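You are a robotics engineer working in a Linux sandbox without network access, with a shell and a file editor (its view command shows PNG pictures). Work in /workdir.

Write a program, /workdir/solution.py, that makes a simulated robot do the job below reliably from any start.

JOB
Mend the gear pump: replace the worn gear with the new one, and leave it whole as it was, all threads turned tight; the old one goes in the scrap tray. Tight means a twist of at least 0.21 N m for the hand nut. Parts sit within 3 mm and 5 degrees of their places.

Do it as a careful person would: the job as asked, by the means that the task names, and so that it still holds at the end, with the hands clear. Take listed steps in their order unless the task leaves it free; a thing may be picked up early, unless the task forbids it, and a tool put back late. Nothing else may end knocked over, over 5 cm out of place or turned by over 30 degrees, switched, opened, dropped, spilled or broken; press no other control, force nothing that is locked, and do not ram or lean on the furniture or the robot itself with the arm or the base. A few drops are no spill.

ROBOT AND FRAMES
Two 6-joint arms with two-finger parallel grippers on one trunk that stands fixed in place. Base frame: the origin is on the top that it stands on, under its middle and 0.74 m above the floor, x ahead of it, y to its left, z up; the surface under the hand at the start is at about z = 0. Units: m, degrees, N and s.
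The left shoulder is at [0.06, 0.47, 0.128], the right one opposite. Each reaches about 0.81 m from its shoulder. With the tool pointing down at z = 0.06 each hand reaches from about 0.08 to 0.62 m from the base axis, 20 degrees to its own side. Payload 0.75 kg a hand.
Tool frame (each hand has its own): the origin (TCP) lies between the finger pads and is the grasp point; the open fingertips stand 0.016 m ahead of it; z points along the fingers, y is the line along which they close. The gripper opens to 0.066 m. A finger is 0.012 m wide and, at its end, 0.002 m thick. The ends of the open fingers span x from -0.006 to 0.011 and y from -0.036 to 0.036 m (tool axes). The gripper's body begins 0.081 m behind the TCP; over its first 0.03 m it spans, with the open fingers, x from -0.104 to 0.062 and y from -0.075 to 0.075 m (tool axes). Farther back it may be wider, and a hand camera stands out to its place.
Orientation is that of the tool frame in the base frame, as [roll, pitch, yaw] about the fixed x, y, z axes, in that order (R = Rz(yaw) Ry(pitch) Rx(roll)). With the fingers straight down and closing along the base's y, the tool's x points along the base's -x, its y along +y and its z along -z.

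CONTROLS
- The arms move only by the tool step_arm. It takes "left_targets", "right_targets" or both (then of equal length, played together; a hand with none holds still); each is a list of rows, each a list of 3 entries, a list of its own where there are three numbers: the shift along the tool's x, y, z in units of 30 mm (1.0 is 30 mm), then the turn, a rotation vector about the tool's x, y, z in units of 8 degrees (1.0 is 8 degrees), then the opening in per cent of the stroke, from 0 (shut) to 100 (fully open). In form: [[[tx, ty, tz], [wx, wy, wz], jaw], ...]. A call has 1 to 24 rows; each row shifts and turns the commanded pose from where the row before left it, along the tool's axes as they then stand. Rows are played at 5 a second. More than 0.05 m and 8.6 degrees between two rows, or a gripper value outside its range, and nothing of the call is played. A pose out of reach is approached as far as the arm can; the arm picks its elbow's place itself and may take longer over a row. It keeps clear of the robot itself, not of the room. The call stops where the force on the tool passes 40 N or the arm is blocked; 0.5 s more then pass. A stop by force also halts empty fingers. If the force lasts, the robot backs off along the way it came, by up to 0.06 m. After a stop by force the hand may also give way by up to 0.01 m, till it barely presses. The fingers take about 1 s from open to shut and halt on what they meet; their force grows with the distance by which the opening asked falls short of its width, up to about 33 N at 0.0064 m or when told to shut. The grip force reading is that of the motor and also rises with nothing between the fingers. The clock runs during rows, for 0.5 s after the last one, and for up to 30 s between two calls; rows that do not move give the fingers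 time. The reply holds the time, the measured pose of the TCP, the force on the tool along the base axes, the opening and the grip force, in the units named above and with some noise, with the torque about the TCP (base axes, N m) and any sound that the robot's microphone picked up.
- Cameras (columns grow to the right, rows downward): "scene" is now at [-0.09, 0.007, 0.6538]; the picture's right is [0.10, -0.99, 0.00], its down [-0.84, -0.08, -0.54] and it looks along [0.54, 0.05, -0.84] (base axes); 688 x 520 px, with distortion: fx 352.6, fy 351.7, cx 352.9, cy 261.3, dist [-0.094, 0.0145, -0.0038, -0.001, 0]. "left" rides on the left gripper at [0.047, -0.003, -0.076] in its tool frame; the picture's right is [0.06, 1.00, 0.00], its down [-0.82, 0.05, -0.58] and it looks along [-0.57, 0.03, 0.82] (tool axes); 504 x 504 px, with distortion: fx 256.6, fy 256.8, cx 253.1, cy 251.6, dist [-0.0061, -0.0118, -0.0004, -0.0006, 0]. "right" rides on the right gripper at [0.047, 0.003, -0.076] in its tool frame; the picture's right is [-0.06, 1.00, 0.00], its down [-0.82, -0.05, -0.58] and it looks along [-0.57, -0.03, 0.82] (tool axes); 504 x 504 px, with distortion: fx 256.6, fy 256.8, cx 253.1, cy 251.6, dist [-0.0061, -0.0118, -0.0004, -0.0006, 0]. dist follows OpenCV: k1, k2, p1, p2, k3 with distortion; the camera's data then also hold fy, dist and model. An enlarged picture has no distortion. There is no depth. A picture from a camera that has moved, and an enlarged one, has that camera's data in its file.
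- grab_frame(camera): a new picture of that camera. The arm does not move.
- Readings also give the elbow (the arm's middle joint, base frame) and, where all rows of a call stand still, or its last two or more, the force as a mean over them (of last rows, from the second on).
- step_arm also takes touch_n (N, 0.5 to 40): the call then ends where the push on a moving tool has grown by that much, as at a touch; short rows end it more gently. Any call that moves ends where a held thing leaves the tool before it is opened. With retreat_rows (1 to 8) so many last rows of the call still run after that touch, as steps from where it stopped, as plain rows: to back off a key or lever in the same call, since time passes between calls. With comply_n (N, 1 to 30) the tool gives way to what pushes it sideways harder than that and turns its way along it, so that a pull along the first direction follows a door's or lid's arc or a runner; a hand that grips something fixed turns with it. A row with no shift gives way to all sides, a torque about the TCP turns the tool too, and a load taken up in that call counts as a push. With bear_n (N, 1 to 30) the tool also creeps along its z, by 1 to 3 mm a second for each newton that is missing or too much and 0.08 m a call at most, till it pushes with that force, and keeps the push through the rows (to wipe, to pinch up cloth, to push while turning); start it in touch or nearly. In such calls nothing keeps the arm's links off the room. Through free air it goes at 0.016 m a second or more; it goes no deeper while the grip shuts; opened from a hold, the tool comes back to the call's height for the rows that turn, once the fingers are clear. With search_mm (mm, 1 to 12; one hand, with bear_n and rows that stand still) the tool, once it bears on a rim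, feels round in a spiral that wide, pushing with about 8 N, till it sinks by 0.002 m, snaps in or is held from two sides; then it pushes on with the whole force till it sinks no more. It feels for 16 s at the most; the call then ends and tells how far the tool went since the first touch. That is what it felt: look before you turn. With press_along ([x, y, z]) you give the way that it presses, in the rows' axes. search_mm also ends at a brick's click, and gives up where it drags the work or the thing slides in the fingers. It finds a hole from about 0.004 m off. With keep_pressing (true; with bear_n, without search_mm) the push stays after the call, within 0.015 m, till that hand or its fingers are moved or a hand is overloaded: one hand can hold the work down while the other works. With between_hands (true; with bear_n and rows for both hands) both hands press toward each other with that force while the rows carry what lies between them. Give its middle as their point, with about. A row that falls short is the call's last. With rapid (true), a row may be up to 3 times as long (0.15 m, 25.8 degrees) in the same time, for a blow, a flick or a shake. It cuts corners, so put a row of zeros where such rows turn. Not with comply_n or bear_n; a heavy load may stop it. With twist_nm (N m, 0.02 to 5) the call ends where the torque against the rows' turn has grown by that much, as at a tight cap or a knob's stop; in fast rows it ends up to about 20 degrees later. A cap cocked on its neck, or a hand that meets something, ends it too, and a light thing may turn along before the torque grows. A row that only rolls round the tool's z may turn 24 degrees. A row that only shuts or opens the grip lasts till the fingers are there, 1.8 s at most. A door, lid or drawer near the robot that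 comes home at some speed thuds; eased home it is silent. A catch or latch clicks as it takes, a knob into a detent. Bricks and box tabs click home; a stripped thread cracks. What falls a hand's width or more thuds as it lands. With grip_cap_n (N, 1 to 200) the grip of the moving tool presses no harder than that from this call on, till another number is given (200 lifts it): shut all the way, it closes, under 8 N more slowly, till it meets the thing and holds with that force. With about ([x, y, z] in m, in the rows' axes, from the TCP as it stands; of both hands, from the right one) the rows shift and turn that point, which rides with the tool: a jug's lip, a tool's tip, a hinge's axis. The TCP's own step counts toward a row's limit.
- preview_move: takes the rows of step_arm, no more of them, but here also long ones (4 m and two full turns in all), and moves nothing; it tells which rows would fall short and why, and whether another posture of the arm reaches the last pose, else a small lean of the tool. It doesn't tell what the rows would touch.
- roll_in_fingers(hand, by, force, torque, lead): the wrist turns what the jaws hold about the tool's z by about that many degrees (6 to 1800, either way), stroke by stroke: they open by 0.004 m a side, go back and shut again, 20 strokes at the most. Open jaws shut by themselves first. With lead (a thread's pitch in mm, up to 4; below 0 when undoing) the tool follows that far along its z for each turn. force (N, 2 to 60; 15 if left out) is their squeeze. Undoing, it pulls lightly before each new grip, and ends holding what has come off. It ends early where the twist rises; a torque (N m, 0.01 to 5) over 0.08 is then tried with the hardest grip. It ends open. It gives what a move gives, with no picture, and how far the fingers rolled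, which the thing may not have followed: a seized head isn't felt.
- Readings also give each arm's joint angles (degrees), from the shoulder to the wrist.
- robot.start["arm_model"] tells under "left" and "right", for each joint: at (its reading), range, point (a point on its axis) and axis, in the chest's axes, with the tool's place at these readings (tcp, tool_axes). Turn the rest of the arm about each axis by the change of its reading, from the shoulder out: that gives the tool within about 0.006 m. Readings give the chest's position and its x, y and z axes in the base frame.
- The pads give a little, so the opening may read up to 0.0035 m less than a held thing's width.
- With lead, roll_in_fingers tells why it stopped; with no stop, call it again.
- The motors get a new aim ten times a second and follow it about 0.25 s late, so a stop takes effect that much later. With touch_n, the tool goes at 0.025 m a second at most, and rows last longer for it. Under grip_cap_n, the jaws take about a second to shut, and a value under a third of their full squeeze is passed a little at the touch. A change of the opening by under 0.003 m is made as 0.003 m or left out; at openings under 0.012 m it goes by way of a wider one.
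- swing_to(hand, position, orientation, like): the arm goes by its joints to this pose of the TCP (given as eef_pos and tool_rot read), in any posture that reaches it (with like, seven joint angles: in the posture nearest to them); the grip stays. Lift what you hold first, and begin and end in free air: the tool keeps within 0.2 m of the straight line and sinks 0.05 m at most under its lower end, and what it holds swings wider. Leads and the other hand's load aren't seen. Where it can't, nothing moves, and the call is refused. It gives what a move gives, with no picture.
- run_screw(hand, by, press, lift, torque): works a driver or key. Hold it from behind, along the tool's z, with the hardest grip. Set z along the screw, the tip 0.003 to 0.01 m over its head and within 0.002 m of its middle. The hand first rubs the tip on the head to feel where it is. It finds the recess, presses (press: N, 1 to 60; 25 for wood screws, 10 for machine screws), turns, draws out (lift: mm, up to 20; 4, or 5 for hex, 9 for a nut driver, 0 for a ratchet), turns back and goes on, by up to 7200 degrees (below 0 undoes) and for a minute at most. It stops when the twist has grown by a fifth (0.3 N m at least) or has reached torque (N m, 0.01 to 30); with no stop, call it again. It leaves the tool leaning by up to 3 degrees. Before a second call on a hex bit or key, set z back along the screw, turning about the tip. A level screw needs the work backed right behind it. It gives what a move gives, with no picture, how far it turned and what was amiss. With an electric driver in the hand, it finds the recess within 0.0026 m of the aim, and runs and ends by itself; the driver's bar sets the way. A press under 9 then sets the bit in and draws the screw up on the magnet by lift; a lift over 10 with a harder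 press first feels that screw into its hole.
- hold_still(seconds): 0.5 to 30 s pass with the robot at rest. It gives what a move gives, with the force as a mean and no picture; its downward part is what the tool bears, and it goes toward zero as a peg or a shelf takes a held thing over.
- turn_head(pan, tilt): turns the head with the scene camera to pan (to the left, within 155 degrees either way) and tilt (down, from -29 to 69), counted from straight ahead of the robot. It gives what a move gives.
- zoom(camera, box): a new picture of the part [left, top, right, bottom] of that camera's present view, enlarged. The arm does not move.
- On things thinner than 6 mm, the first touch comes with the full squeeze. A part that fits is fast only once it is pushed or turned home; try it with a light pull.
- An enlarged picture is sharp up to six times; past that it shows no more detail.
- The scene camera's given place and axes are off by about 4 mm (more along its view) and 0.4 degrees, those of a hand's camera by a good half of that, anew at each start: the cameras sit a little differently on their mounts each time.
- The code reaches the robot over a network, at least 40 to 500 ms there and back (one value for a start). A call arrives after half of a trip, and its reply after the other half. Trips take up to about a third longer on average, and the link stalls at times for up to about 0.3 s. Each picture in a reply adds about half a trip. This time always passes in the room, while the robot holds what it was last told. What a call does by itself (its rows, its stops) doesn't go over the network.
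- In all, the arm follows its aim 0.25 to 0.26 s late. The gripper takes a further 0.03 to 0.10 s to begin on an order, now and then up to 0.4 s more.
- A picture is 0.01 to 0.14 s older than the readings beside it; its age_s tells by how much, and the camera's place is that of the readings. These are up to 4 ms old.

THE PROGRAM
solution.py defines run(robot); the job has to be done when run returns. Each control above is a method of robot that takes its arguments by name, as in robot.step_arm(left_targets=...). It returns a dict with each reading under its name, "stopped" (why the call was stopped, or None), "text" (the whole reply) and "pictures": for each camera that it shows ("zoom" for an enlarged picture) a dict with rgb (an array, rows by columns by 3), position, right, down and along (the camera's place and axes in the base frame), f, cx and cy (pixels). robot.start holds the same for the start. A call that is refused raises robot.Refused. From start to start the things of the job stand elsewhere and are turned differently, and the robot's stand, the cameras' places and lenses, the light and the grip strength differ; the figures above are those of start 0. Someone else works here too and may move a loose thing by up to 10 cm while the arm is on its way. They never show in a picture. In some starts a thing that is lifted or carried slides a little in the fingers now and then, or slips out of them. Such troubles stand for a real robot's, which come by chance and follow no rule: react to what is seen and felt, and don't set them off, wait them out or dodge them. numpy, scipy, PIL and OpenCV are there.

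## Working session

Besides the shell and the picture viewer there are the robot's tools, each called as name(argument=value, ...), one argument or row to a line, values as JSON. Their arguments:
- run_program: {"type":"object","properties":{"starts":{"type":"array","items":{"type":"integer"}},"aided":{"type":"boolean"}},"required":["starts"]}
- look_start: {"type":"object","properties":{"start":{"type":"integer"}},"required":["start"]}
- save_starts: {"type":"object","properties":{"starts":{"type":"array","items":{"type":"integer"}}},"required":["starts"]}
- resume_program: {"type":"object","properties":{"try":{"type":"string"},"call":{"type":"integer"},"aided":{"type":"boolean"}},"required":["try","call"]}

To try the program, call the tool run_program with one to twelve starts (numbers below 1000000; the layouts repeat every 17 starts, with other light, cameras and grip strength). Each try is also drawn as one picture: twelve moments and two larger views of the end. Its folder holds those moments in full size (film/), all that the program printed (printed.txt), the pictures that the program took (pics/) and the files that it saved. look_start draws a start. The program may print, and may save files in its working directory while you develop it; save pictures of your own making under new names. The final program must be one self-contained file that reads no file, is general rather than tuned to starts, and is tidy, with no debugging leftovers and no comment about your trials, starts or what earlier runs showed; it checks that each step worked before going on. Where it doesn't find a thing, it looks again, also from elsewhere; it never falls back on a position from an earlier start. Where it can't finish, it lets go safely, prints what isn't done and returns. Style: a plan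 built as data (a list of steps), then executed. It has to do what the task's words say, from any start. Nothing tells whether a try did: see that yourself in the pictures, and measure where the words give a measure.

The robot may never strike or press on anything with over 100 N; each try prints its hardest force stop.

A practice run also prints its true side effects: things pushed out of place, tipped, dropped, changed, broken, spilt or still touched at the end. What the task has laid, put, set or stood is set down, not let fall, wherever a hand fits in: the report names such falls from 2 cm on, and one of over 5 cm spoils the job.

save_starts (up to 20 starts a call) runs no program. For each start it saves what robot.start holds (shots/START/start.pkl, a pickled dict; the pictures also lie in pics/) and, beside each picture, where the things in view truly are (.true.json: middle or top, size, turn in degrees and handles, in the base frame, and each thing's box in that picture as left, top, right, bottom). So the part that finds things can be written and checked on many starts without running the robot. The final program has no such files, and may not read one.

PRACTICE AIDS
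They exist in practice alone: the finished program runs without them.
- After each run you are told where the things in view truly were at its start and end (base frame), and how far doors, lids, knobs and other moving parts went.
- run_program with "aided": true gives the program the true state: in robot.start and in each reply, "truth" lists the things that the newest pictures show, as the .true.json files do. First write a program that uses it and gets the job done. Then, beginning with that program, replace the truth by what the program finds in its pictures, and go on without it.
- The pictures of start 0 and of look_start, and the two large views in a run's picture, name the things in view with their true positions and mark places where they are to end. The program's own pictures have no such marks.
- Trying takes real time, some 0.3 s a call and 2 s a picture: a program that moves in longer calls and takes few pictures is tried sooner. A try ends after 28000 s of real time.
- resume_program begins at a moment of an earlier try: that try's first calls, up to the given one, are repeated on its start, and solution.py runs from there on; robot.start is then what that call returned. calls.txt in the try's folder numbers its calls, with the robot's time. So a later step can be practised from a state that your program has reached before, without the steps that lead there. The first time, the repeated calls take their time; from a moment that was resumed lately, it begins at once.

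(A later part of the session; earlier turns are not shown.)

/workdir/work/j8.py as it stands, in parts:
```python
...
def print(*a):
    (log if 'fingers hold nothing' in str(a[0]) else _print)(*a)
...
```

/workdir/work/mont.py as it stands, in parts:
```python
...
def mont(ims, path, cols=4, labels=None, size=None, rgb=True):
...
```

run_program(
  starts=[73,74,75,76,77,78,79,80,81,82,83,84],
)

```text
start 73: the program ran to its end; ended at 666 s after 430 calls; force stops 0; side effects: none; picture: runs/034_start73/film.png
truly, at the start (base frame, m): new gear middle [0.323, 0.23, 0.025], turned 57.0 degrees; wear plate middle [0.26, 0.272, 0.052], turned -90.0 degrees; bearing plate middle [0.26, 0.272, 0.061], turned -90.0 degrees; pump cover middle [0.26, 0.272, 0.077], turned -90.0 degrees; hand nut middle [0.26, 0.318, 0.084], turned -90.0 degrees; hand nut middle [0.26, 0.226, 0.084], turned -90.0 degrees; scrap tray top [0.239, 0.055, 0.004], turned -83.0 degrees; stirrer gland middle [0.262, -0.669, 0.077], turned -90.0 degrees; stem thermometer middle [0.2, -0.669, 0.049], turned -90.0 degrees; leaflet middle [0.536, 0.34, 0.133], turned -91.0 degrees; leaflet middle [0.539, -0.308, 0.133], turned -90.0 degrees; paddle stirrer middle [0.475, -0.765, 0.09], turned -90.0 degrees
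truly, at the end (base frame, m): new gear middle [0.26, 0.256, 0.04], turned 108.0 degrees; wear plate middle [0.261, 0.271, 0.052], turned -90.0 degrees; bearing plate middle [0.261, 0.271, 0.061], turned -90.0 degrees; pump cover middle [0.261, 0.272, 0.077], turned -90.0 degrees; hand nut middle [0.26, 0.318, 0.084], turned -175.0 degrees; hand nut middle [0.26, 0.226, 0.084], turned 4.0 degrees; worn gear middle [0.241, 0.054, 0.029], turned -86.0 degrees; scrap tray top [0.239, 0.055, 0.004], turned -83.0 degrees; scrap tray middle [0.239, 0.055, 0.018], turned -83.0 degrees; centring ring middle [0.226, -0.052, 0.007], turned -90.0 degrees; centring ring middle [0.298, -0.052, 0.007], turned -90.0 degrees; hose nozzle middle [0.24, -0.122, 0.024], turned -90.0 degrees; vent plug middle [0.315, -0.118, 0.024], turned -90.0 degrees; centring ring middle [0.37, -0.052, 0.007], turned -90.0 degrees; vacuum sensor middle [0.39, -0.122, 0.026], turned -90.0 degrees; stirrer gland middle [0.262, -0.669, 0.077], turned -90.0 degrees
The pump is mended.

start 74: the program ran to its end; ended at 758 s after 443 calls; force stops 0; side effects: none; picture: runs/034_start74/film.png
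truly, at the start (base frame, m): new gear middle [0.346, 0.195, 0.025], turned -98.0 degrees; wear plate middle [0.26, 0.272, 0.052], turned -90.0 degrees; bearing plate middle [0.26, 0.272, 0.061], turned -90.0 degrees; pump cover middle [0.26, 0.272, 0.077], turned -90.0 degrees; hand nut middle [0.26, 0.318, 0.084], turned -90.0 degrees; hand nut middle [0.26, 0.226, 0.084], turned -90.0 degrees; scrap tray top [0.217, 0.099, 0.004], turned -107.0 degrees; stirrer gland middle [0.262, -0.669, 0.077], turned -90.0 degrees; leaflet middle [0.496, 0.29, 0.133], turned -91.0 degrees; stem thermometer middle [0.2, -0.669, 0.049], turned -90.0 degrees; leaflet middle [0.539, -0.308, 0.133], turned -90.0 degrees
truly, at the end (base frame, m): new gear middle [0.26, 0.257, 0.04], turned 0.0 degrees; wear plate middle [0.261, 0.272, 0.052], turned -90.0 degrees; bearing plate middle [0.26, 0.273, 0.061], turned -90.0 degrees; pump cover middle [0.26, 0.272, 0.077], turned -90.0 degrees; hand nut middle [0.26, 0.318, 0.084], turned -154.0 degrees; hand nut middle [0.26, 0.226, 0.084], turned 56.0 degrees; worn gear middle [0.218, 0.1, 0.029], turned -87.0 degrees; scrap tray top [0.217, 0.099, 0.004], turned -107.0 degrees; scrap tray middle [0.217, 0.099, 0.018], turned -107.0 degrees; centring ring middle [0.226, -0.052, 0.007], turned -90.0 degrees; centring ring middle [0.298, -0.052, 0.007], turned -90.0 degrees; hose nozzle middle [0.24, -0.122, 0.024], turned -90.0 degrees; centring ring middle [0.37, -0.052, 0.007], turned -90.0 degrees; stirrer gland middle [0.262, -0.669, 0.077], turned -90.0 degrees; vent plug middle [0.315, -0.118, 0.024], turned -90.0 degrees; stem thermometer middle [0.2, -0.669, 0.049], turned -90.0 degrees
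The pump is mended.

start 75: the program ran to its end; ended at 663 s after 440 calls; force stops 0; side effects: none; picture: runs/034_start75/film.png
truly, at the start (base frame, m): new gear middle [0.187, 0.378, 0.025], turned -165.0 degrees; wear plate middle [0.26, 0.272, 0.052], turned -90.0 degrees; bearing plate middle [0.26, 0.272, 0.061], turned -90.0 degrees; pump cover middle [0.26, 0.272, 0.077], turned -90.0 degrees; hand nut middle [0.26, 0.318, 0.084], turned -90.0 degrees; hand nut middle [0.26, 0.226, 0.084], turned -90.0 degrees; scrap tray top [0.155, 0.102, 0.004], turned -121.0 degrees; stirrer gland middle [0.262, -0.669, 0.077], turned -90.0 degrees; stem thermometer middle [0.2, -0.669, 0.049], turned -90.0 degrees; leaflet middle [0.539, -0.308, 0.133], turned -90.0 degrees; paddle stirrer middle [0.475, -0.765, 0.09], turned -90.0 degrees; scrap tray middle [0.155, 0.102, 0.018], turned -121.0 degrees
truly, at the end (base frame, m): new gear middle [0.26, 0.257, 0.04], turned 144.0 degrees; wear plate middle [0.26, 0.272, 0.052], turned -90.0 degrees; bearing plate middle [0.26, 0.273, 0.061], turned -90.0 degrees; pump cover middle [0.261, 0.272, 0.077], turned -90.0 degrees; hand nut middle [0.26, 0.318, 0.084], turned -172.0 degrees; hand nut middle [0.26, 0.226, 0.084], turned 34.0 degrees; worn gear middle [0.157, 0.106, 0.029], turned -72.0 degrees; scrap tray top [0.155, 0.102, 0.004], turned -121.0 degrees; scrap tray middle [0.155, 0.102, 0.018], turned -121.0 degrees; centring ring middle [0.226, -0.052, 0.007], turned -90.0 degrees; centring ring middle [0.298, -0.052, 0.007], turned -90.0 degrees; stirrer gland middle [0.262, -0.669, 0.077], turned -90.0 degrees; hose nozzle middle [0.24, -0.122, 0.024], turned -90.0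 degrees; stem thermometer middle [0.2, -0.669, 0.049], turned -90.0 degrees; vent plug middle [0.315, -0.118, 0.024], turned -90.0 degrees; leaflet middle [0.539, -0.308, 0.133], turned -90.0 degrees
The pump is mended.

start 76: the program ran to its end; ended at 676 s after 433 calls; force stops 0; side effects: none; picture: runs/034_start76/film.png
truly, at the start (base frame, m): new gear middle [0.369, 0.367, 0.025], turned -126.0 degrees; wear plate middle [0.26, 0.272, 0.052], turned -90.0 degrees; bearing plate middle [0.26, 0.272, 0.061], turned -90.0 degrees; pump cover middle [0.26, 0.272, 0.077], turned -90.0 degrees; hand nut middle [0.26, 0.318, 0.084], turned -90.0 degrees; hand nut middle [0.26, 0.226, 0.084], turned -90.0 degrees; scrap tray top [0.174, 0.094, 0.004], turned -63.0 degrees; stirrer gland middle [0.262, -0.669, 0.077], turned -90.0 degrees; stem thermometer middle [0.2, -0.669, 0.049], turned -90.0 degrees; leaflet middle [0.574, 0.209, 0.133], turned -99.0 degrees; leaflet middle [0.539, -0.308, 0.133], turned -90.0 degrees; paddle stirrer middle [0.475, -0.765, 0.09], turned -90.0 degrees
truly, at the end (base frame, m): new gear middle [0.26, 0.257, 0.04], turned -108.0 degrees; wear plate middle [0.26, 0.272, 0.052], turned -90.0 degrees; bearing plate middle [0.26, 0.272, 0.061], turned -90.0 degrees; pump cover middle [0.261, 0.271, 0.077], turned -90.0 degrees; hand nut middle [0.26, 0.318, 0.084], turned -171.0 degrees; hand nut middle [0.26, 0.226, 0.084], turned 27.0 degrees; worn gear middle [0.173, 0.096, 0.029], turned -87.0 degrees; scrap tray top [0.174, 0.094, 0.004], turned -63.0 degrees; scrap tray middle [0.174, 0.094, 0.018], turned -63.0 degrees; centring ring middle [0.226, -0.052, 0.007], turned -90.0 degrees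; centring ring middle [0.298, -0.052, 0.007], turned -90.0 degrees; hose nozzle middle [0.24, -0.122, 0.024], turned -90.0 degrees; stirrer gland middle [0.262, -0.669, 0.077], turned -90.0 degrees; stem thermometer middle [0.2, -0.669, 0.049], turned -90.0 degrees; vent plug middle [0.315, -0.118, 0.024], turned -90.0 degrees; centring ring middle [0.37, -0.052, 0.007], turned -90.0 degrees
put back the wear plate: a part is no longer where it was
The pump is mended.

start 77: the program ran to its end; ended at 689 s after 456 calls; force stops 0; side effects: none; picture: runs/034_start77/film.png
truly, at the start (base frame, m): new gear middle [0.303, 0.414, 0.025], turned 166.0 degrees; wear plate middle [0.26, 0.272, 0.052], turned -90.0 degrees; bearing plate middle [0.26, 0.272, 0.061], turned -90.0 degrees; pump cover middle [0.26, 0.272, 0.077], turned -90.0 degrees; hand nut middle [0.26, 0.318, 0.084], turned -90.0 degrees; hand nut middle [0.26, 0.226, 0.084], turned -90.0 degrees; scrap tray top [0.214, 0.071, 0.004], turned -124.0 degrees; leaflet middle [0.524, 0.283, 0.133], turned -89.0 degrees; stirrer gland middle [0.262, -0.669, 0.077], turned -90.0 degrees; stem thermometer middle [0.2, -0.669, 0.049], turned -90.0 degrees; leaflet middle [0.539, -0.308, 0.133], turned -90.0 degrees; scrap tray middle [0.214, 0.071, 0.018], turned -124.0 degrees
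truly, at the end (base frame, m): new gear middle [0.26, 0.257, 0.04], turned -180.0 degrees; wear plate middle [0.26, 0.272, 0.052], turned -90.0 degrees; bearing plate middle [0.261, 0.272, 0.061], turned -90.0 degrees; pump cover middle [0.26, 0.271, 0.076], turned -90.0 degrees; hand nut middle [0.26, 0.318, 0.083], turned 173.0 degrees; hand nut middle [0.26, 0.226, 0.083], turned 23.0 degrees; worn gear middle [0.215, 0.073, 0.029], turned -87.0 degrees; scrap tray top [0.214, 0.071, 0.004], turned -124.0 degrees; scrap tray middle [0.214, 0.071, 0.018], turned -124.0 degrees; centring ring middle [0.226, -0.052, 0.007], turned -90.0 degrees; centring ring middle [0.298, -0.052, 0.007], turned -90.0 degrees; hose nozzle middle [0.24, -0.122, 0.024], turned -90.0 degrees; vent plug middle [0.315, -0.118, 0.024], turned -90.0 degrees; centring ring middle [0.37, -0.052, 0.007], turned -90.0 degrees; stirrer gland middle [0.262, -0.669, 0.077], turned -90.0 degrees; stem thermometer middle [0.2, -0.669, 0.049], turned -90.0 degrees
put back the wear plate: a part is no longer where it was
The pump is mended.

start 78: the program ran to its end; ended at 698 s after 451 calls; force stops 0; side effects: none; picture: runs/034_start78/film.png
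truly, at the start (base frame, m): new gear middle [0.207, 0.463, 0.025], turned 67.0 degrees; wear plate middle [0.26, 0.272, 0.052], turned -90.0 degrees; bearing plate middle [0.26, 0.272, 0.061], turned -90.0 degrees; pump cover middle [0.26, 0.272, 0.077], turned -90.0 degrees; hand nut middle [0.26, 0.318, 0.084], turned -90.0 degrees; hand nut middle [0.26, 0.226, 0.084], turned -90.0 degrees; scrap tray top [0.178, 0.065, 0.004], turned -76.0 degrees; stirrer gland middle [0.262, -0.669, 0.077], turned -90.0 degrees; stem thermometer middle [0.2, -0.669, 0.049], turned -90.0 degrees; leaflet middle [0.539, -0.308, 0.133], turned -90.0 degrees; leaflet middle [0.561, 0.157, 0.133], turned -108.0 degrees
truly, at the end (base frame, m): new gear middle [0.26, 0.256, 0.04], turned 0.0 degrees; wear plate middle [0.26, 0.272, 0.052], turned -90.0 degrees; bearing plate middle [0.261, 0.272, 0.061], turned -90.0 degrees; pump cover middle [0.261, 0.271, 0.077], turned -90.0 degrees; hand nut middle [0.26, 0.318, 0.084], turned -170.0 degrees; hand nut middle [0.26, 0.226, 0.084], turned 7.0 degrees; worn gear middle [0.178, 0.065, 0.029], turned -87.0 degrees; scrap tray top [0.178, 0.065, 0.004], turned -76.0 degrees; scrap tray middle [0.178, 0.065, 0.018], turned -76.0 degrees; centring ring middle [0.226, -0.052, 0.007], turned -90.0 degrees; centring ring middle [0.298, -0.052, 0.007], turned -90.0 degrees; hose nozzle middle [0.24, -0.122, 0.024], turned -90.0 degrees; vent plug middle [0.315, -0.118, 0.024], turned -90.0 degrees; stirrer gland middle [0.262, -0.669, 0.077], turned -90.0 degrees; centring ring middle [0.37, -0.052, 0.007], turned -90.0 degrees; stem thermometer middle [0.2, -0.669, 0.049], turned -90.0 degrees
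The pump is mended.

start 79: the program ran to its end; ended at 448 s after 280 calls; force stops 5, the hardest at 59 N; side effects: none; picture: runs/034_start79/film.png
truly, at the start (base frame, m): new gear middle [0.352, 0.363, 0.025], turned -134.0 degrees; wear plate middle [0.26, 0.272, 0.052], turned -90.0 degrees; bearing plate middle [0.26, 0.272, 0.061], turned -90.0 degrees; pump cover middle [0.26, 0.272, 0.077], turned -90.0 degrees; hand nut middle [0.26, 0.318, 0.084], turned -90.0 degrees; hand nut middle [0.26, 0.226, 0.084], turned -90.0 degrees; scrap tray top [0.235, 0.084, 0.004], turned -59.0 degrees; stirrer gland middle [0.262, -0.669, 0.077], turned -90.0 degrees; stem thermometer middle [0.2, -0.669, 0.049], turned -90.0 degrees; leaflet middle [0.539, -0.308, 0.133], turned -90.0 degrees; paddle stirrer middle [0.475, -0.765, 0.09], turned -90.0 degrees; scrap tray middle [0.235, 0.084, 0.018], turned -59.0 degrees
truly, at the end (base frame, m): drive gear middle [0.26, 0.288, 0.04], turned -90.0 degrees; new gear middle [0.26, 0.257, 0.04], turned -108.0 degrees; wear plate middle [0.344, 0.265, 0.004], turned -87.0 degrees; bearing plate middle [0.06, 0.178, 0.005], turned -90.0 degrees; pump cover middle [0.139, 0.267, 0.011], turned -90.0 degrees; hand nut middle [0.161, 0.173, 0.009], turned -168.0 degrees; hand nut middle [0.241, 0.377, 0.009], turned -151.0 degrees; worn gear middle [0.235, 0.083, 0.029], turned -87.0 degrees; scrap tray top [0.235, 0.084, 0.004], turned -59.0 degrees; leaflet middle [0.529, 0.142, 0.133], turned -86.0 degrees; scrap tray middle [0.235, 0.084, 0.018], turned -59.0 degrees; stirrer gland middle [0.262, -0.669, 0.077], turned -90.0 degrees; stem thermometer middle [0.2, -0.669, 0.049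], turned -90.0 degrees; leaflet middle [0.539, -0.308, 0.133], turned -90.0 degrees; centring ring middle [0.298, -0.052, 0.007], turned -90.0 degrees; centring ring middle [0.37, -0.052, 0.007], turned -90.0 degrees
put back the wear plate: a part is no longer where it was
put back the wear plate: the fingers did not close on the part
put back the wear plate: stopped in row 3 (left hand): the force on the tool passed its limit at 47 N (the readings are from after the stop); the commanded pose is now the measured one
put back the wear plate: stopped in row 3 (left hand): the force on the tool passed its limit at 47 N (the readings are from after the stop); the commanded pose is now the measured one
put back the wear plate: the fingers did not close on the part
put back the wear plate: stopped in row 3 (left hand): the force on the tool passed its limit at 47 N (the readings are from after the stop); the commanded pose is now the measured one
put back the wear plate: stopped in row 3 (left hand): the force on the tool passed its limit at 46 N (the readings are from after the stop); the commanded pose is now the measured one
put back the wear plate: stopped in row 3 (left hand): the force on the tool passed its limit at 59 N (the readings are from after the stop); the commanded pose is now the measured one
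Not done: put back the wear plate; put back the bearing plate; put back the cover; screw on the left nut; screw on the right nut; go over the left nut again; see that the worn gear is still in the tray

start 80: the program ran to its end; ended at 718 s after 454 calls; force stops 0; side effects: none; picture: runs/034_start80/film.png
truly, at the start (base frame, m): new gear middle [0.122, 0.2, 0.025], turned -38.0 degrees; wear plate middle [0.21, 0.222, 0.052], turned -90.0 degrees; bearing plate middle [0.21, 0.222, 0.061], turned -90.0 degrees; pump cover middle [0.21, 0.222, 0.077], turned -90.0 degrees; hand nut middle [0.21, 0.268, 0.084], turned -90.0 degrees; hand nut middle [0.21, 0.176, 0.084], turned -90.0 degrees; scrap tray top [0.202, 0.021, 0.004], turned -104.0 degrees; leaflet middle [0.489, -0.358, 0.133], turned -90.0 degrees; stirrer gland middle [0.212, -0.719, 0.077], turned -90.0 degrees; vacuum sensor middle [0.34, -0.172, 0.026], turned -90.0 degrees; vent plug middle [0.265, -0.168, 0.024], turned -90.0 degrees; hose nozzle middle [0.19, -0.172, 0.024], turned -90.0 degrees; paddle stirrer middle [0.425, -0.815, 0.09], turned -90.0 degrees
truly, at the end (base frame, m): new gear middle [0.21, 0.206, 0.04], turned -40.0 degrees; wear plate middle [0.21, 0.222, 0.052], turned -90.0 degrees; bearing plate middle [0.21, 0.221, 0.061], turned -90.0 degrees; pump cover middle [0.211, 0.221, 0.077], turned -90.0 degrees; hand nut middle [0.21, 0.268, 0.084], turned 167.0 degrees; hand nut middle [0.21, 0.176, 0.084], turned 34.0 degrees; worn gear middle [0.201, 0.019, 0.029], turned -88.0 degrees; scrap tray top [0.202, 0.021, 0.004], turned -104.0 degrees; scrap tray middle [0.202, 0.021, 0.018], turned -104.0 degrees; centring ring middle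 [0.176, -0.102, 0.007], turned -90.0 degrees; centring ring middle [0.248, -0.102, 0.007], turned -90.0 degrees; centring ring middle [0.32, -0.102, 0.007], turned -90.0 degrees; hose nozzle middle [0.19, -0.172, 0.024], turned -90.0 degrees; vent plug middle [0.265, -0.168, 0.024], turned -90.0 degrees; vacuum sensor middle [0.34, -0.172, 0.026], turned -90.0 degrees; leaflet middle [0.489, -0.358, 0.133], turned -90.0 degrees
lift off the cover: stopped in row 12 (left hand): the held thing left the tool; the commanded pose is now the measured one
lift off the bearing plate: stopped in row 12 (left hand): the held thing left the tool; the commanded pose is now the measured one
The pump is mended.

start 81: the program ran to its end; ended at 751 s after 448 calls; force stops 0; side effects: none; picture: runs/034_start81/film.png
truly, at the start (base frame, m): new gear middle [0.095, 0.33, 0.025], turned -78.0 degrees; wear plate middle [0.21, 0.222, 0.052], turned -90.0 degrees; bearing plate middle [0.21, 0.222, 0.061], turned -90.0 degrees; pump cover middle [0.21, 0.222, 0.077], turned -90.0 degrees; hand nut middle [0.21, 0.268, 0.084], turned -90.0 degrees; hand nut middle [0.21, 0.176, 0.084], turned -90.0 degrees; scrap tray top [0.154, 0.021, 0.004], turned -78.0 degrees; leaflet middle [0.489, -0.358, 0.133], turned -90.0 degrees; stirrer gland middle [0.212, -0.719, 0.077], turned -90.0 degrees; vacuum sensor middle [0.34, -0.172, 0.026], turned -90.0 degrees; vent plug middle [0.265, -0.168, 0.024], turned -90.0 degrees; leaflet middle [0.506, 0.113, 0.133], turned -101.0 degrees; hose nozzle middle [0.19, -0.172, 0.024], turned -90.0 degrees
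truly, at the end (base frame, m): wear plate middle [0.211, 0.222, 0.052], turned -90.0 degrees; bearing plate middle [0.21, 0.222, 0.061], turned -90.0 degrees; pump cover middle [0.21, 0.222, 0.077], turned -90.0 degrees; hand nut middle [0.21, 0.268, 0.084], turned 160.0 degrees; hand nut middle [0.21, 0.176, 0.084], turned -46.0 degrees; worn gear middle [0.154, 0.022, 0.029], turned -87.0 degrees; scrap tray top [0.154, 0.021, 0.004], turned -78.0 degrees; scrap tray middle [0.154, 0.021, 0.018], turned -78.0 degrees; centring ring middle [0.176, -0.102, 0.007], turned -90.0 degrees; centring ring middle [0.248, -0.102, 0.007], turned -90.0 degrees; hose nozzle middle [0.19, -0.172, 0.024], turned -90.0 degrees; vent plug middle [0.265, -0.168, 0.024], turned -90.0 degrees; centring ring middle [0.32, -0.102, 0.007], turned -90.0 degrees; leaflet middle [0.489, -0.358, 0.133], turned -90.0 degrees; vacuum sensor middle [0.34, -0.172, 0.026], turned -90.0 degrees; stirrer gland middle [0.212, -0.719, 0.077], turned -90.0 degrees
screw on the right nut: a part is no longer where it was
The pump is mended.

start 82: the program ran to its end; ended at 688 s after 485 calls; force stops 0; side effects: none; picture: runs/034_start82/film.png
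truly, at the start (base frame, m): new gear middle [0.377, 0.204, 0.025], turned 109.0 degrees; wear plate middle [0.26, 0.272, 0.052], turned -90.0 degrees; bearing plate middle [0.26, 0.272, 0.061], turned -90.0 degrees; pump cover middle [0.26, 0.272, 0.077], turned -90.0 degrees; hand nut middle [0.26, 0.318, 0.084], turned -90.0 degrees; hand nut middle [0.26, 0.226, 0.084], turned -90.0 degrees; scrap tray top [0.161, 0.097, 0.004], turned -102.0 degrees; stirrer gland middle [0.262, -0.669, 0.077], turned -90.0 degrees; stem thermometer middle [0.2, -0.669, 0.049], turned -90.0 degrees; leaflet middle [0.55, 0.219, 0.133], turned -86.0 degrees; leaflet middle [0.539, -0.308, 0.133], turned -90.0 degrees; scrap tray middle [0.161, 0.097, 0.018], turned -102.0 degrees
truly, at the end (base frame, m): new gear middle [0.26, 0.257, 0.04], turned 107.0 degrees; wear plate middle [0.261, 0.272, 0.052], turned -90.0 degrees; bearing plate middle [0.261, 0.272, 0.061], turned -90.0 degrees; pump cover middle [0.261, 0.272, 0.077], turned -90.0 degrees; hand nut middle [0.26, 0.318, 0.084], turned -177.0 degrees; hand nut middle [0.26, 0.226, 0.084], turned 40.0 degrees; worn gear middle [0.163, 0.099, 0.029], turned -86.0 degrees; scrap tray top [0.161, 0.097, 0.004], turned -102.0 degrees; scrap tray middle [0.161, 0.097, 0.018], turned -102.0 degrees; centring ring middle [0.226, -0.052, 0.007], turned -90.0 degrees; centring ring middle [0.298, -0.052, 0.007], turned -90.0 degrees; stirrer gland middle [0.262, -0.669, 0.077], turned -90.0 degrees; hose nozzle middle [0.24, -0.122, 0.024], turned -90.0 degrees; stem thermometer middle [0.2, -0.669, 0.049], turned -90.0 degrees; vent plug middle [0.315, -0.118, 0.024], turned -90.0 degrees; centring ring middle [0.37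, -0.052, 0.007], turned -90.0 degrees
The pump is mended.

start 83: the program ran to its end; ended at 749 s after 462 calls; force stops 0; side effects: none; picture: runs/034_start83/film.png
truly, at the start (base frame, m): new gear middle [0.221, 0.405, 0.025], turned 63.0 degrees; wear plate middle [0.26, 0.272, 0.052], turned -90.0 degrees; bearing plate middle [0.26, 0.272, 0.061], turned -90.0 degrees; pump cover middle [0.26, 0.272, 0.077], turned -90.0 degrees; hand nut middle [0.26, 0.318, 0.084], turned -90.0 degrees; hand nut middle [0.26, 0.226, 0.084], turned -90.0 degrees; scrap tray top [0.329, 0.097, 0.004], turned -96.0 degrees; stirrer gland middle [0.262, -0.669, 0.077], turned -90.0 degrees; stem thermometer middle [0.2, -0.669, 0.049], turned -90.0 degrees; leaflet middle [0.519, 0.186, 0.133], turned -87.0 degrees; leaflet middle [0.539, -0.308, 0.133], turned -90.0 degrees
truly, at the end (base frame, m): new gear middle [0.26, 0.256, 0.04], turned 71.0 degrees; wear plate middle [0.26, 0.272, 0.052], turned -90.0 degrees; bearing plate middle [0.261, 0.271, 0.061], turned -90.0 degrees; pump cover middle [0.261, 0.271, 0.077], turned -90.0 degrees; hand nut middle [0.26, 0.318, 0.084], turned 126.0 degrees; hand nut middle [0.26, 0.226, 0.084], turned 19.0 degrees; worn gear middle [0.331, 0.1, 0.029], turned -88.0 degrees; scrap tray top [0.329, 0.097, 0.004], turned -96.0 degrees; scrap tray middle [0.329, 0.097, 0.018], turned -96.0 degrees; leaflet middle [0.519, 0.186, 0.133], turned -87.0 degrees; centring ring middle [0.298, -0.052, 0.007], turned -90.0 degrees; centring ring middle [0.37, -0.052, 0.007], turned -90.0 degrees; centring ring middle [0.226, -0.052, 0.007], turned -90.0 degrees; vent plug middle [0.315, -0.118, 0.024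], turned -90.0 degrees; vacuum sensor middle [0.39, -0.122, 0.026], turned -90.0 degrees; stirrer gland middle [0.262, -0.669, 0.077], turned -90.0 degrees
The pump is mended.

start 84: the program ran to its end; ended at 662 s after 442 calls; force stops 0; side effects: none; picture: runs/034_start84/film.png
truly, at the start (base frame, m): new gear middle [0.113, 0.351, 0.025], turned -113.0 degrees; wear plate middle [0.26, 0.272, 0.052], turned -90.0 degrees; bearing plate middle [0.26, 0.272, 0.061], turned -90.0 degrees; pump cover middle [0.26, 0.272, 0.077], turned -90.0 degrees; hand nut middle [0.26, 0.318, 0.084], turned -90.0 degrees; hand nut middle [0.26, 0.226, 0.084], turned -90.0 degrees; scrap tray top [0.303, 0.109, 0.004], turned 173.0 degrees; stirrer gland middle [0.262, -0.669, 0.077], turned -90.0 degrees; stem thermometer middle [0.2, -0.669, 0.049], turned -90.0 degrees; leaflet middle [0.539, -0.308, 0.133], turned -90.0 degrees; leaflet middle [0.552, 0.323, 0.133], turned -71.0 degrees; scrap tray middle [0.303, 0.109, 0.018], turned 173.0 degrees
truly, at the end (base frame, m): wear plate middle [0.26, 0.272, 0.052], turned -90.0 degrees; bearing plate middle [0.259, 0.271, 0.061], turned -90.0 degrees; pump cover middle [0.26, 0.271, 0.077], turned -90.0 degrees; hand nut middle [0.26, 0.318, 0.084], turned -174.0 degrees; hand nut middle [0.26, 0.226, 0.084], turned 9.0 degrees; worn gear middle [0.303, 0.108, 0.029], turned -87.0 degrees; scrap tray top [0.303, 0.109, 0.004], turned 173.0 degrees; scrap tray middle [0.303, 0.109, 0.018], turned 173.0 degrees; centring ring middle [0.298, -0.052, 0.007], turned -90.0 degrees; centring ring middle [0.37, -0.052, 0.007], turned -90.0 degrees; centring ring middle [0.226, -0.052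, 0.007], turned -90.0 degrees; vent plug middle [0.315, -0.118, 0.024], turned -90.0 degrees; stirrer gland middle [0.262, -0.669, 0.077], turned -90.0 degrees; vacuum sensor middle [0.39, -0.122, 0.026], turned -90.0 degrees; hose nozzle middle [0.24, -0.122, 0.024], turned -90.0 degrees; stem thermometer middle [0.2, -0.669, 0.049], turned -90.0 degrees
The pump is mended.
```

View /workdir/runs/034_start79/film.png

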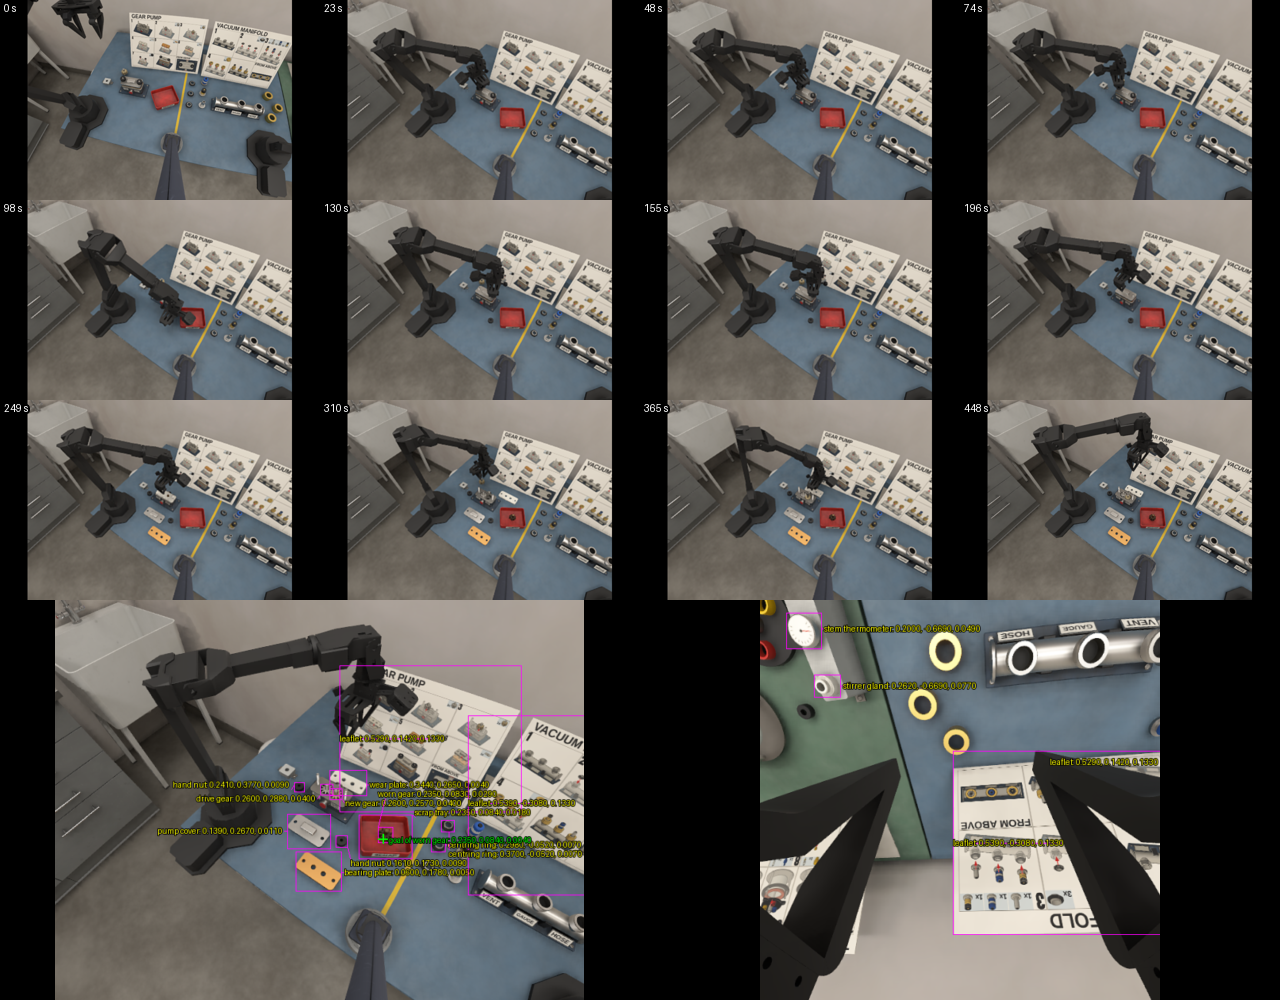

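```bash
cd /workdir; ls runs/034_start79 runs/034_start79/film; ls runs/034_start79/pics | tail -60; sed -n 195,285p runs/034_start79/calls.txt | cut -c1-200; cat src/25_parts.py
```

```text
runs/034_start79:
calls.txt
film
film.png
pics
printed.txt
solution.py

runs/034_start79/film:
00_0s.png
01_23s.png
02_48s.png
03_74s.png
04_98s.png
05_130s.png
06_155s.png
07_196s.png
08_249s.png
09_310s.png
10_365s.png
11_448s.png
203_zoom.json
203_zoom.png
205_zoom.json
205_zoom.png
207_zoom.json
207_zoom.png
215_zoom.json
215_zoom.png
217_zoom.json
217_zoom.png
219_zoom.json
219_zoom.png
222_zoom.json
222_zoom.png
228_zoom.json
228_zoom.png
230_zoom.json
230_zoom.png
231_zoom.json
231_zoom.png
232_zoom.json
232_zoom.png
235_zoom.json
235_zoom.png
236_zoom.json
236_zoom.png
240_zoom.json
240_zoom.png
242_zoom.json
242_zoom.png
245_zoom.json
245_zoom.png
246_zoom.json
246_zoom.png
248_zoom.json
248_zoom.png
250_zoom.json
250_zoom.png
255_zoom.json
255_zoom.png
256_zoom.json
256_zoom.png
259_zoom.json
259_zoom.png
261_zoom.json
261_zoom.png
272_zoom.json
272_zoom.png
280_zoom.json
280_zoom.png
286_zoom.json
286_zoom.png
289_zoom.json
289_zoom.png
300_zoom.json
300_zoom.png
307_zoom.json
307_zoom.png
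314_zoom.json
314_zoom.png
195 316.0 s zoom
196 319.9 s step_arm
197 320.0 s zoom
198 320.3 s zoom
199 320.5 s zoom
200 322.8 s step_arm
201 323.9 s step_arm
202 324.0 s zoom
203 324.2 s zoom
204 325.4 s step_arm
205 326.7 s step_arm
206 326.8 s zoom
207 329.1 s step_arm
208 329.1 s zoom
209 330.8 s step_arm
210 332.2 s step_arm
211 332.2 s zoom
212 332.4 s zoom
213 335.6 s step_arm
214 335.7 s zoom
215 337.8 s step_arm
216 337.9 s zoom
217 339.4 s step_arm
218 341.6 s step_arm
219 345.3 s step_arm
220 345.4 s zoom
221 346.4 s zoom
222 349.7 s step_arm
223 353.9 s step_arm
224 353.9 s zoom
225 356.5 s step_arm
226 356.6 s zoom
227 357.7 s step_arm
228 358.5 s step_arm
229 360.2 s step_arm
230 361.4 s step_arm
231 362.5 s step_arm
232 364.7 s step_arm
233 366.1 s step_arm
234 368.3 s step_arm
235 372.0 s step_arm
236 372.1 s zoom
237 377.1 s step_arm
238 378.4 s step_arm
239 379.1 s swing_to
240 380.3 s step_arm
241 382.1 s step_arm
242 385.8 s step_arm
243 385.9 s zoom
244 388.2 s step_arm
245 388.9 s swing_to
246 390.1 s step_arm
247 391.9 s step_arm
248 393.8 s step_arm
249 393.9 s zoom
250 398.8 s step_arm
251 400.0 s step_arm
252 400.1 s zoom
253 401.3 s step_arm
254 402.1 s step_arm
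255 403.7 s step_arm
256 404.9 s step_arm
257 406.1 s step_arm
258 408.2 s step_arm
259 409.6 s step_arm
260 411.8 s step_arm
261 415.5 s step_arm
262 415.6 s zoom
263 420.6 s step_arm
264 421.8 s step_arm
265 422.6 s swing_to
266 423.8 s step_arm
267 425.6 s step_arm
268 429.3 s step_arm
269 429.4 s zoom
270 431.7 s step_arm
271 432.4 s swing_to
272 433.6 s step_arm
273 435.4 s step_arm
274 439.1 s step_arm
275 439.2 s zoom
276 441.5 s step_arm
277 442.3 s swing_to
278 443.5 s step_arm
279 445.2 s step_arm
280 447.6 s step_arm


# ----------------------------------------------------------------------------
# The shapes of the things, each upright on its own origin with x along its length
# ----------------------------------------------------------------------------

STROKE = 66 * MM
TIP = 15.6 * MM  # the fingertips, ahead of the TCP

STUDS = (46, -46)
POCKETS = (15.4, -15.4)
STUD_TOP = 94.3 * MM
PUMP = ([Prism(159.6, 89.8, 1, (0, 7.4)),
         Prism(115.8, 57.5, 10.2, (7.4, 47.9), holes=[(x, 40) for x in POCKETS], shows='t', spacing=1.5),
         Prism(25, 92, 1, (16, 40), shows='')]
        + [cylinder(6, (10.3, 11.35), (x, y)) for x in (70, -70) for y in (35, -35)]
        + [cylinder(8, (48, 91), (x, 0), shows='') for x in STUDS]
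        + [cylinder(6, (93.5, 94.3), (x, 0)) for x in STUDS])
PLATE_HOLES = [(x, 9.55) for x in STUDS] + [(x, 13.3) for x in POCKETS]
WEAR_PLATE = [Prism(113.85, 47.85, 10, (0, 8), holes=PLATE_HOLES, spacing=1.5)]
BEARING_PLATE = [Prism(113.9, 50.95, 10, (0, 10), holes=PLATE_HOLES, spacing=1.5)]
COVER = [Prism(113.4, 53.5, 9.9, (0, 9), holes=[(x, 10) for x in STUDS], spacing=1.5),
         Prism(42, 22, 3, (9, 21), shows='')]
NUT = [cylinder(diameter, z, holes=[(0, 8.4)], shows='thbs', spacing=1.2)
       for diameter, z in [(28.6, (5, 17.2)), (18, (0, 5))]]
GEAR = [Cog(10, [(10.75, 1.85), (13.6, 2.16), (15.8, 1.81), (17.7, 0.67)], (13.6, 32.4)),
        cylinder(12, (32.4, 48.3), shows='tbs', spacing=1.2), cylinder(9, (48.3, 50)),
        cylinder(12, (1.7, 13.6), shows='tbs', spacing=1.2), cylinder(9, (0, 1.7))]
TRAY = [Walls(129, 109.6, 9.5, (0, 35), spacing=3)]
ROBOT_POST = [cylinder(110, (0, 700))]
ARM_FOOT = [cylinder(220, (0, 15)), cylinder(150, (15, 150))]


class Fingers:
    """The outline of the fingers as the hand's camera sees it, in the tool's frame."""

    INNER_ROOT, TIP_BACK, TIP_FRONT = (-17.44, 4.56, -30), (-1.06, 0, 15.37), (8.94, 0, 15.33)
    TIP_OUTER, OUTER_ROOT = (8.94, 1.69, 15.33), (13.93, 12.94, -10)
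    SHADOW = [(-28.3, 7.6, -60), TIP_BACK, TIP_FRONT, TIP_OUTER, (15.9, 17.4, -20),
              (15.9, 90, -20), (-28.3, 90, -60)]

    def __init__(self, opening):
        self.half = opening / 2 - 0.07 * MM

    def place(self, corners, side):
        return (np.array(corners) * MM + [0, self.half, 0]) * [1, side, 1]

    def edges(self, eye):
        lines = [(self.INNER_ROOT, self.TIP_BACK), (self.TIP_BACK, self.TIP_FRONT),
                 (self.TIP_OUTER, self.OUTER_ROOT)]
        return [resample(self.place(line, side), MM, closed=False) for line in lines for side in (1, -1)]

    def hides(self, points, eye, margin):
        return np.zeros(len(points), bool)


HAND_BODY = np.array([(x, y, z) for x in np.linspace(-0.104, 0.062, 9) for y in np.linspace(-0.075, 0.075, 7)
                      for z in (-0.081, -0.111)]
                     + [(0.05 * np.cos(n), 0.05 * np.sin(n), z) for n in range(6) for z in (-0.17, -0.23)])


def finger_points(opening):
    """Points on the outside of the fingers, in the tool's frame."""
    return np.array([(x, side * y, TIP - rise) for rise in np.arange(0, 91, 10) * MM for side in (1, -1)
                     for x in (-1 * MM - 0.36 * rise, 4 * MM, 9 * MM + 0.2 * rise)
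                     for y in (opening / 2, opening / 2 + 2 * MM + 0.45 * rise)])
```

```bash
cd /workdir && cat > work/t64.py <<'EOF'
from mont import mont
import cv2,glob,os
N=sorted(glob.glob('runs/034_start79/pics/*.png'))
print([os.path.basename(n)[:8] for n in N[-30:]])
sel=N[-16:]
mont([cv2.imread(n)[:,:,::-1] for n in sel],'work/a.png',4,[os.path.basename(n) for n in sel],(380,380))
EOF
cat work/mont.py; work/py work/t64.py
```

```text
import cv2, numpy as np
def mont(ims, path, cols=4, labels=None, size=None, rgb=True):
    out=[]
    for i,im in enumerate(ims):
        im=np.ascontiguousarray(im[...,::-1] if rgb else im)
        if size: im=cv2.resize(im,size,interpolation=cv2.INTER_AREA if size[0]<im.shape[1] else cv2.INTER_CUBIC)
        if labels is not None: cv2.putText(im,str(labels[i]),(5,im.shape[0]-8),0,0.55,(0,255,255),1,cv2.LINE_AA)
        out.append(im)
    while len(out)%cols: out.append(np.zeros_like(out[0]))
    cv2.imwrite(path,np.vstack([np.hstack(out[i:i+cols]) for i in range(0,len(out),cols)]))
['203_zoom', '205_zoom', '207_zoom', '215_zoom', '217_zoom', '219_zoom', '222_zoom', '228_zoom', '230_zoom', '231_zoom', '232_zoom', '235_zoom', '236_zoom', '240_zoom', '242_zoom', '245_zoom', '246_zoom', '248_zoom', '250_zoom', '255_zoom', '256_zoom', '259_zoom', '261_zoom', '272_zoom', '280_zoom', '286_zoom', '289_zoom', '300_zoom', '307_zoom', '314_zoom']
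```

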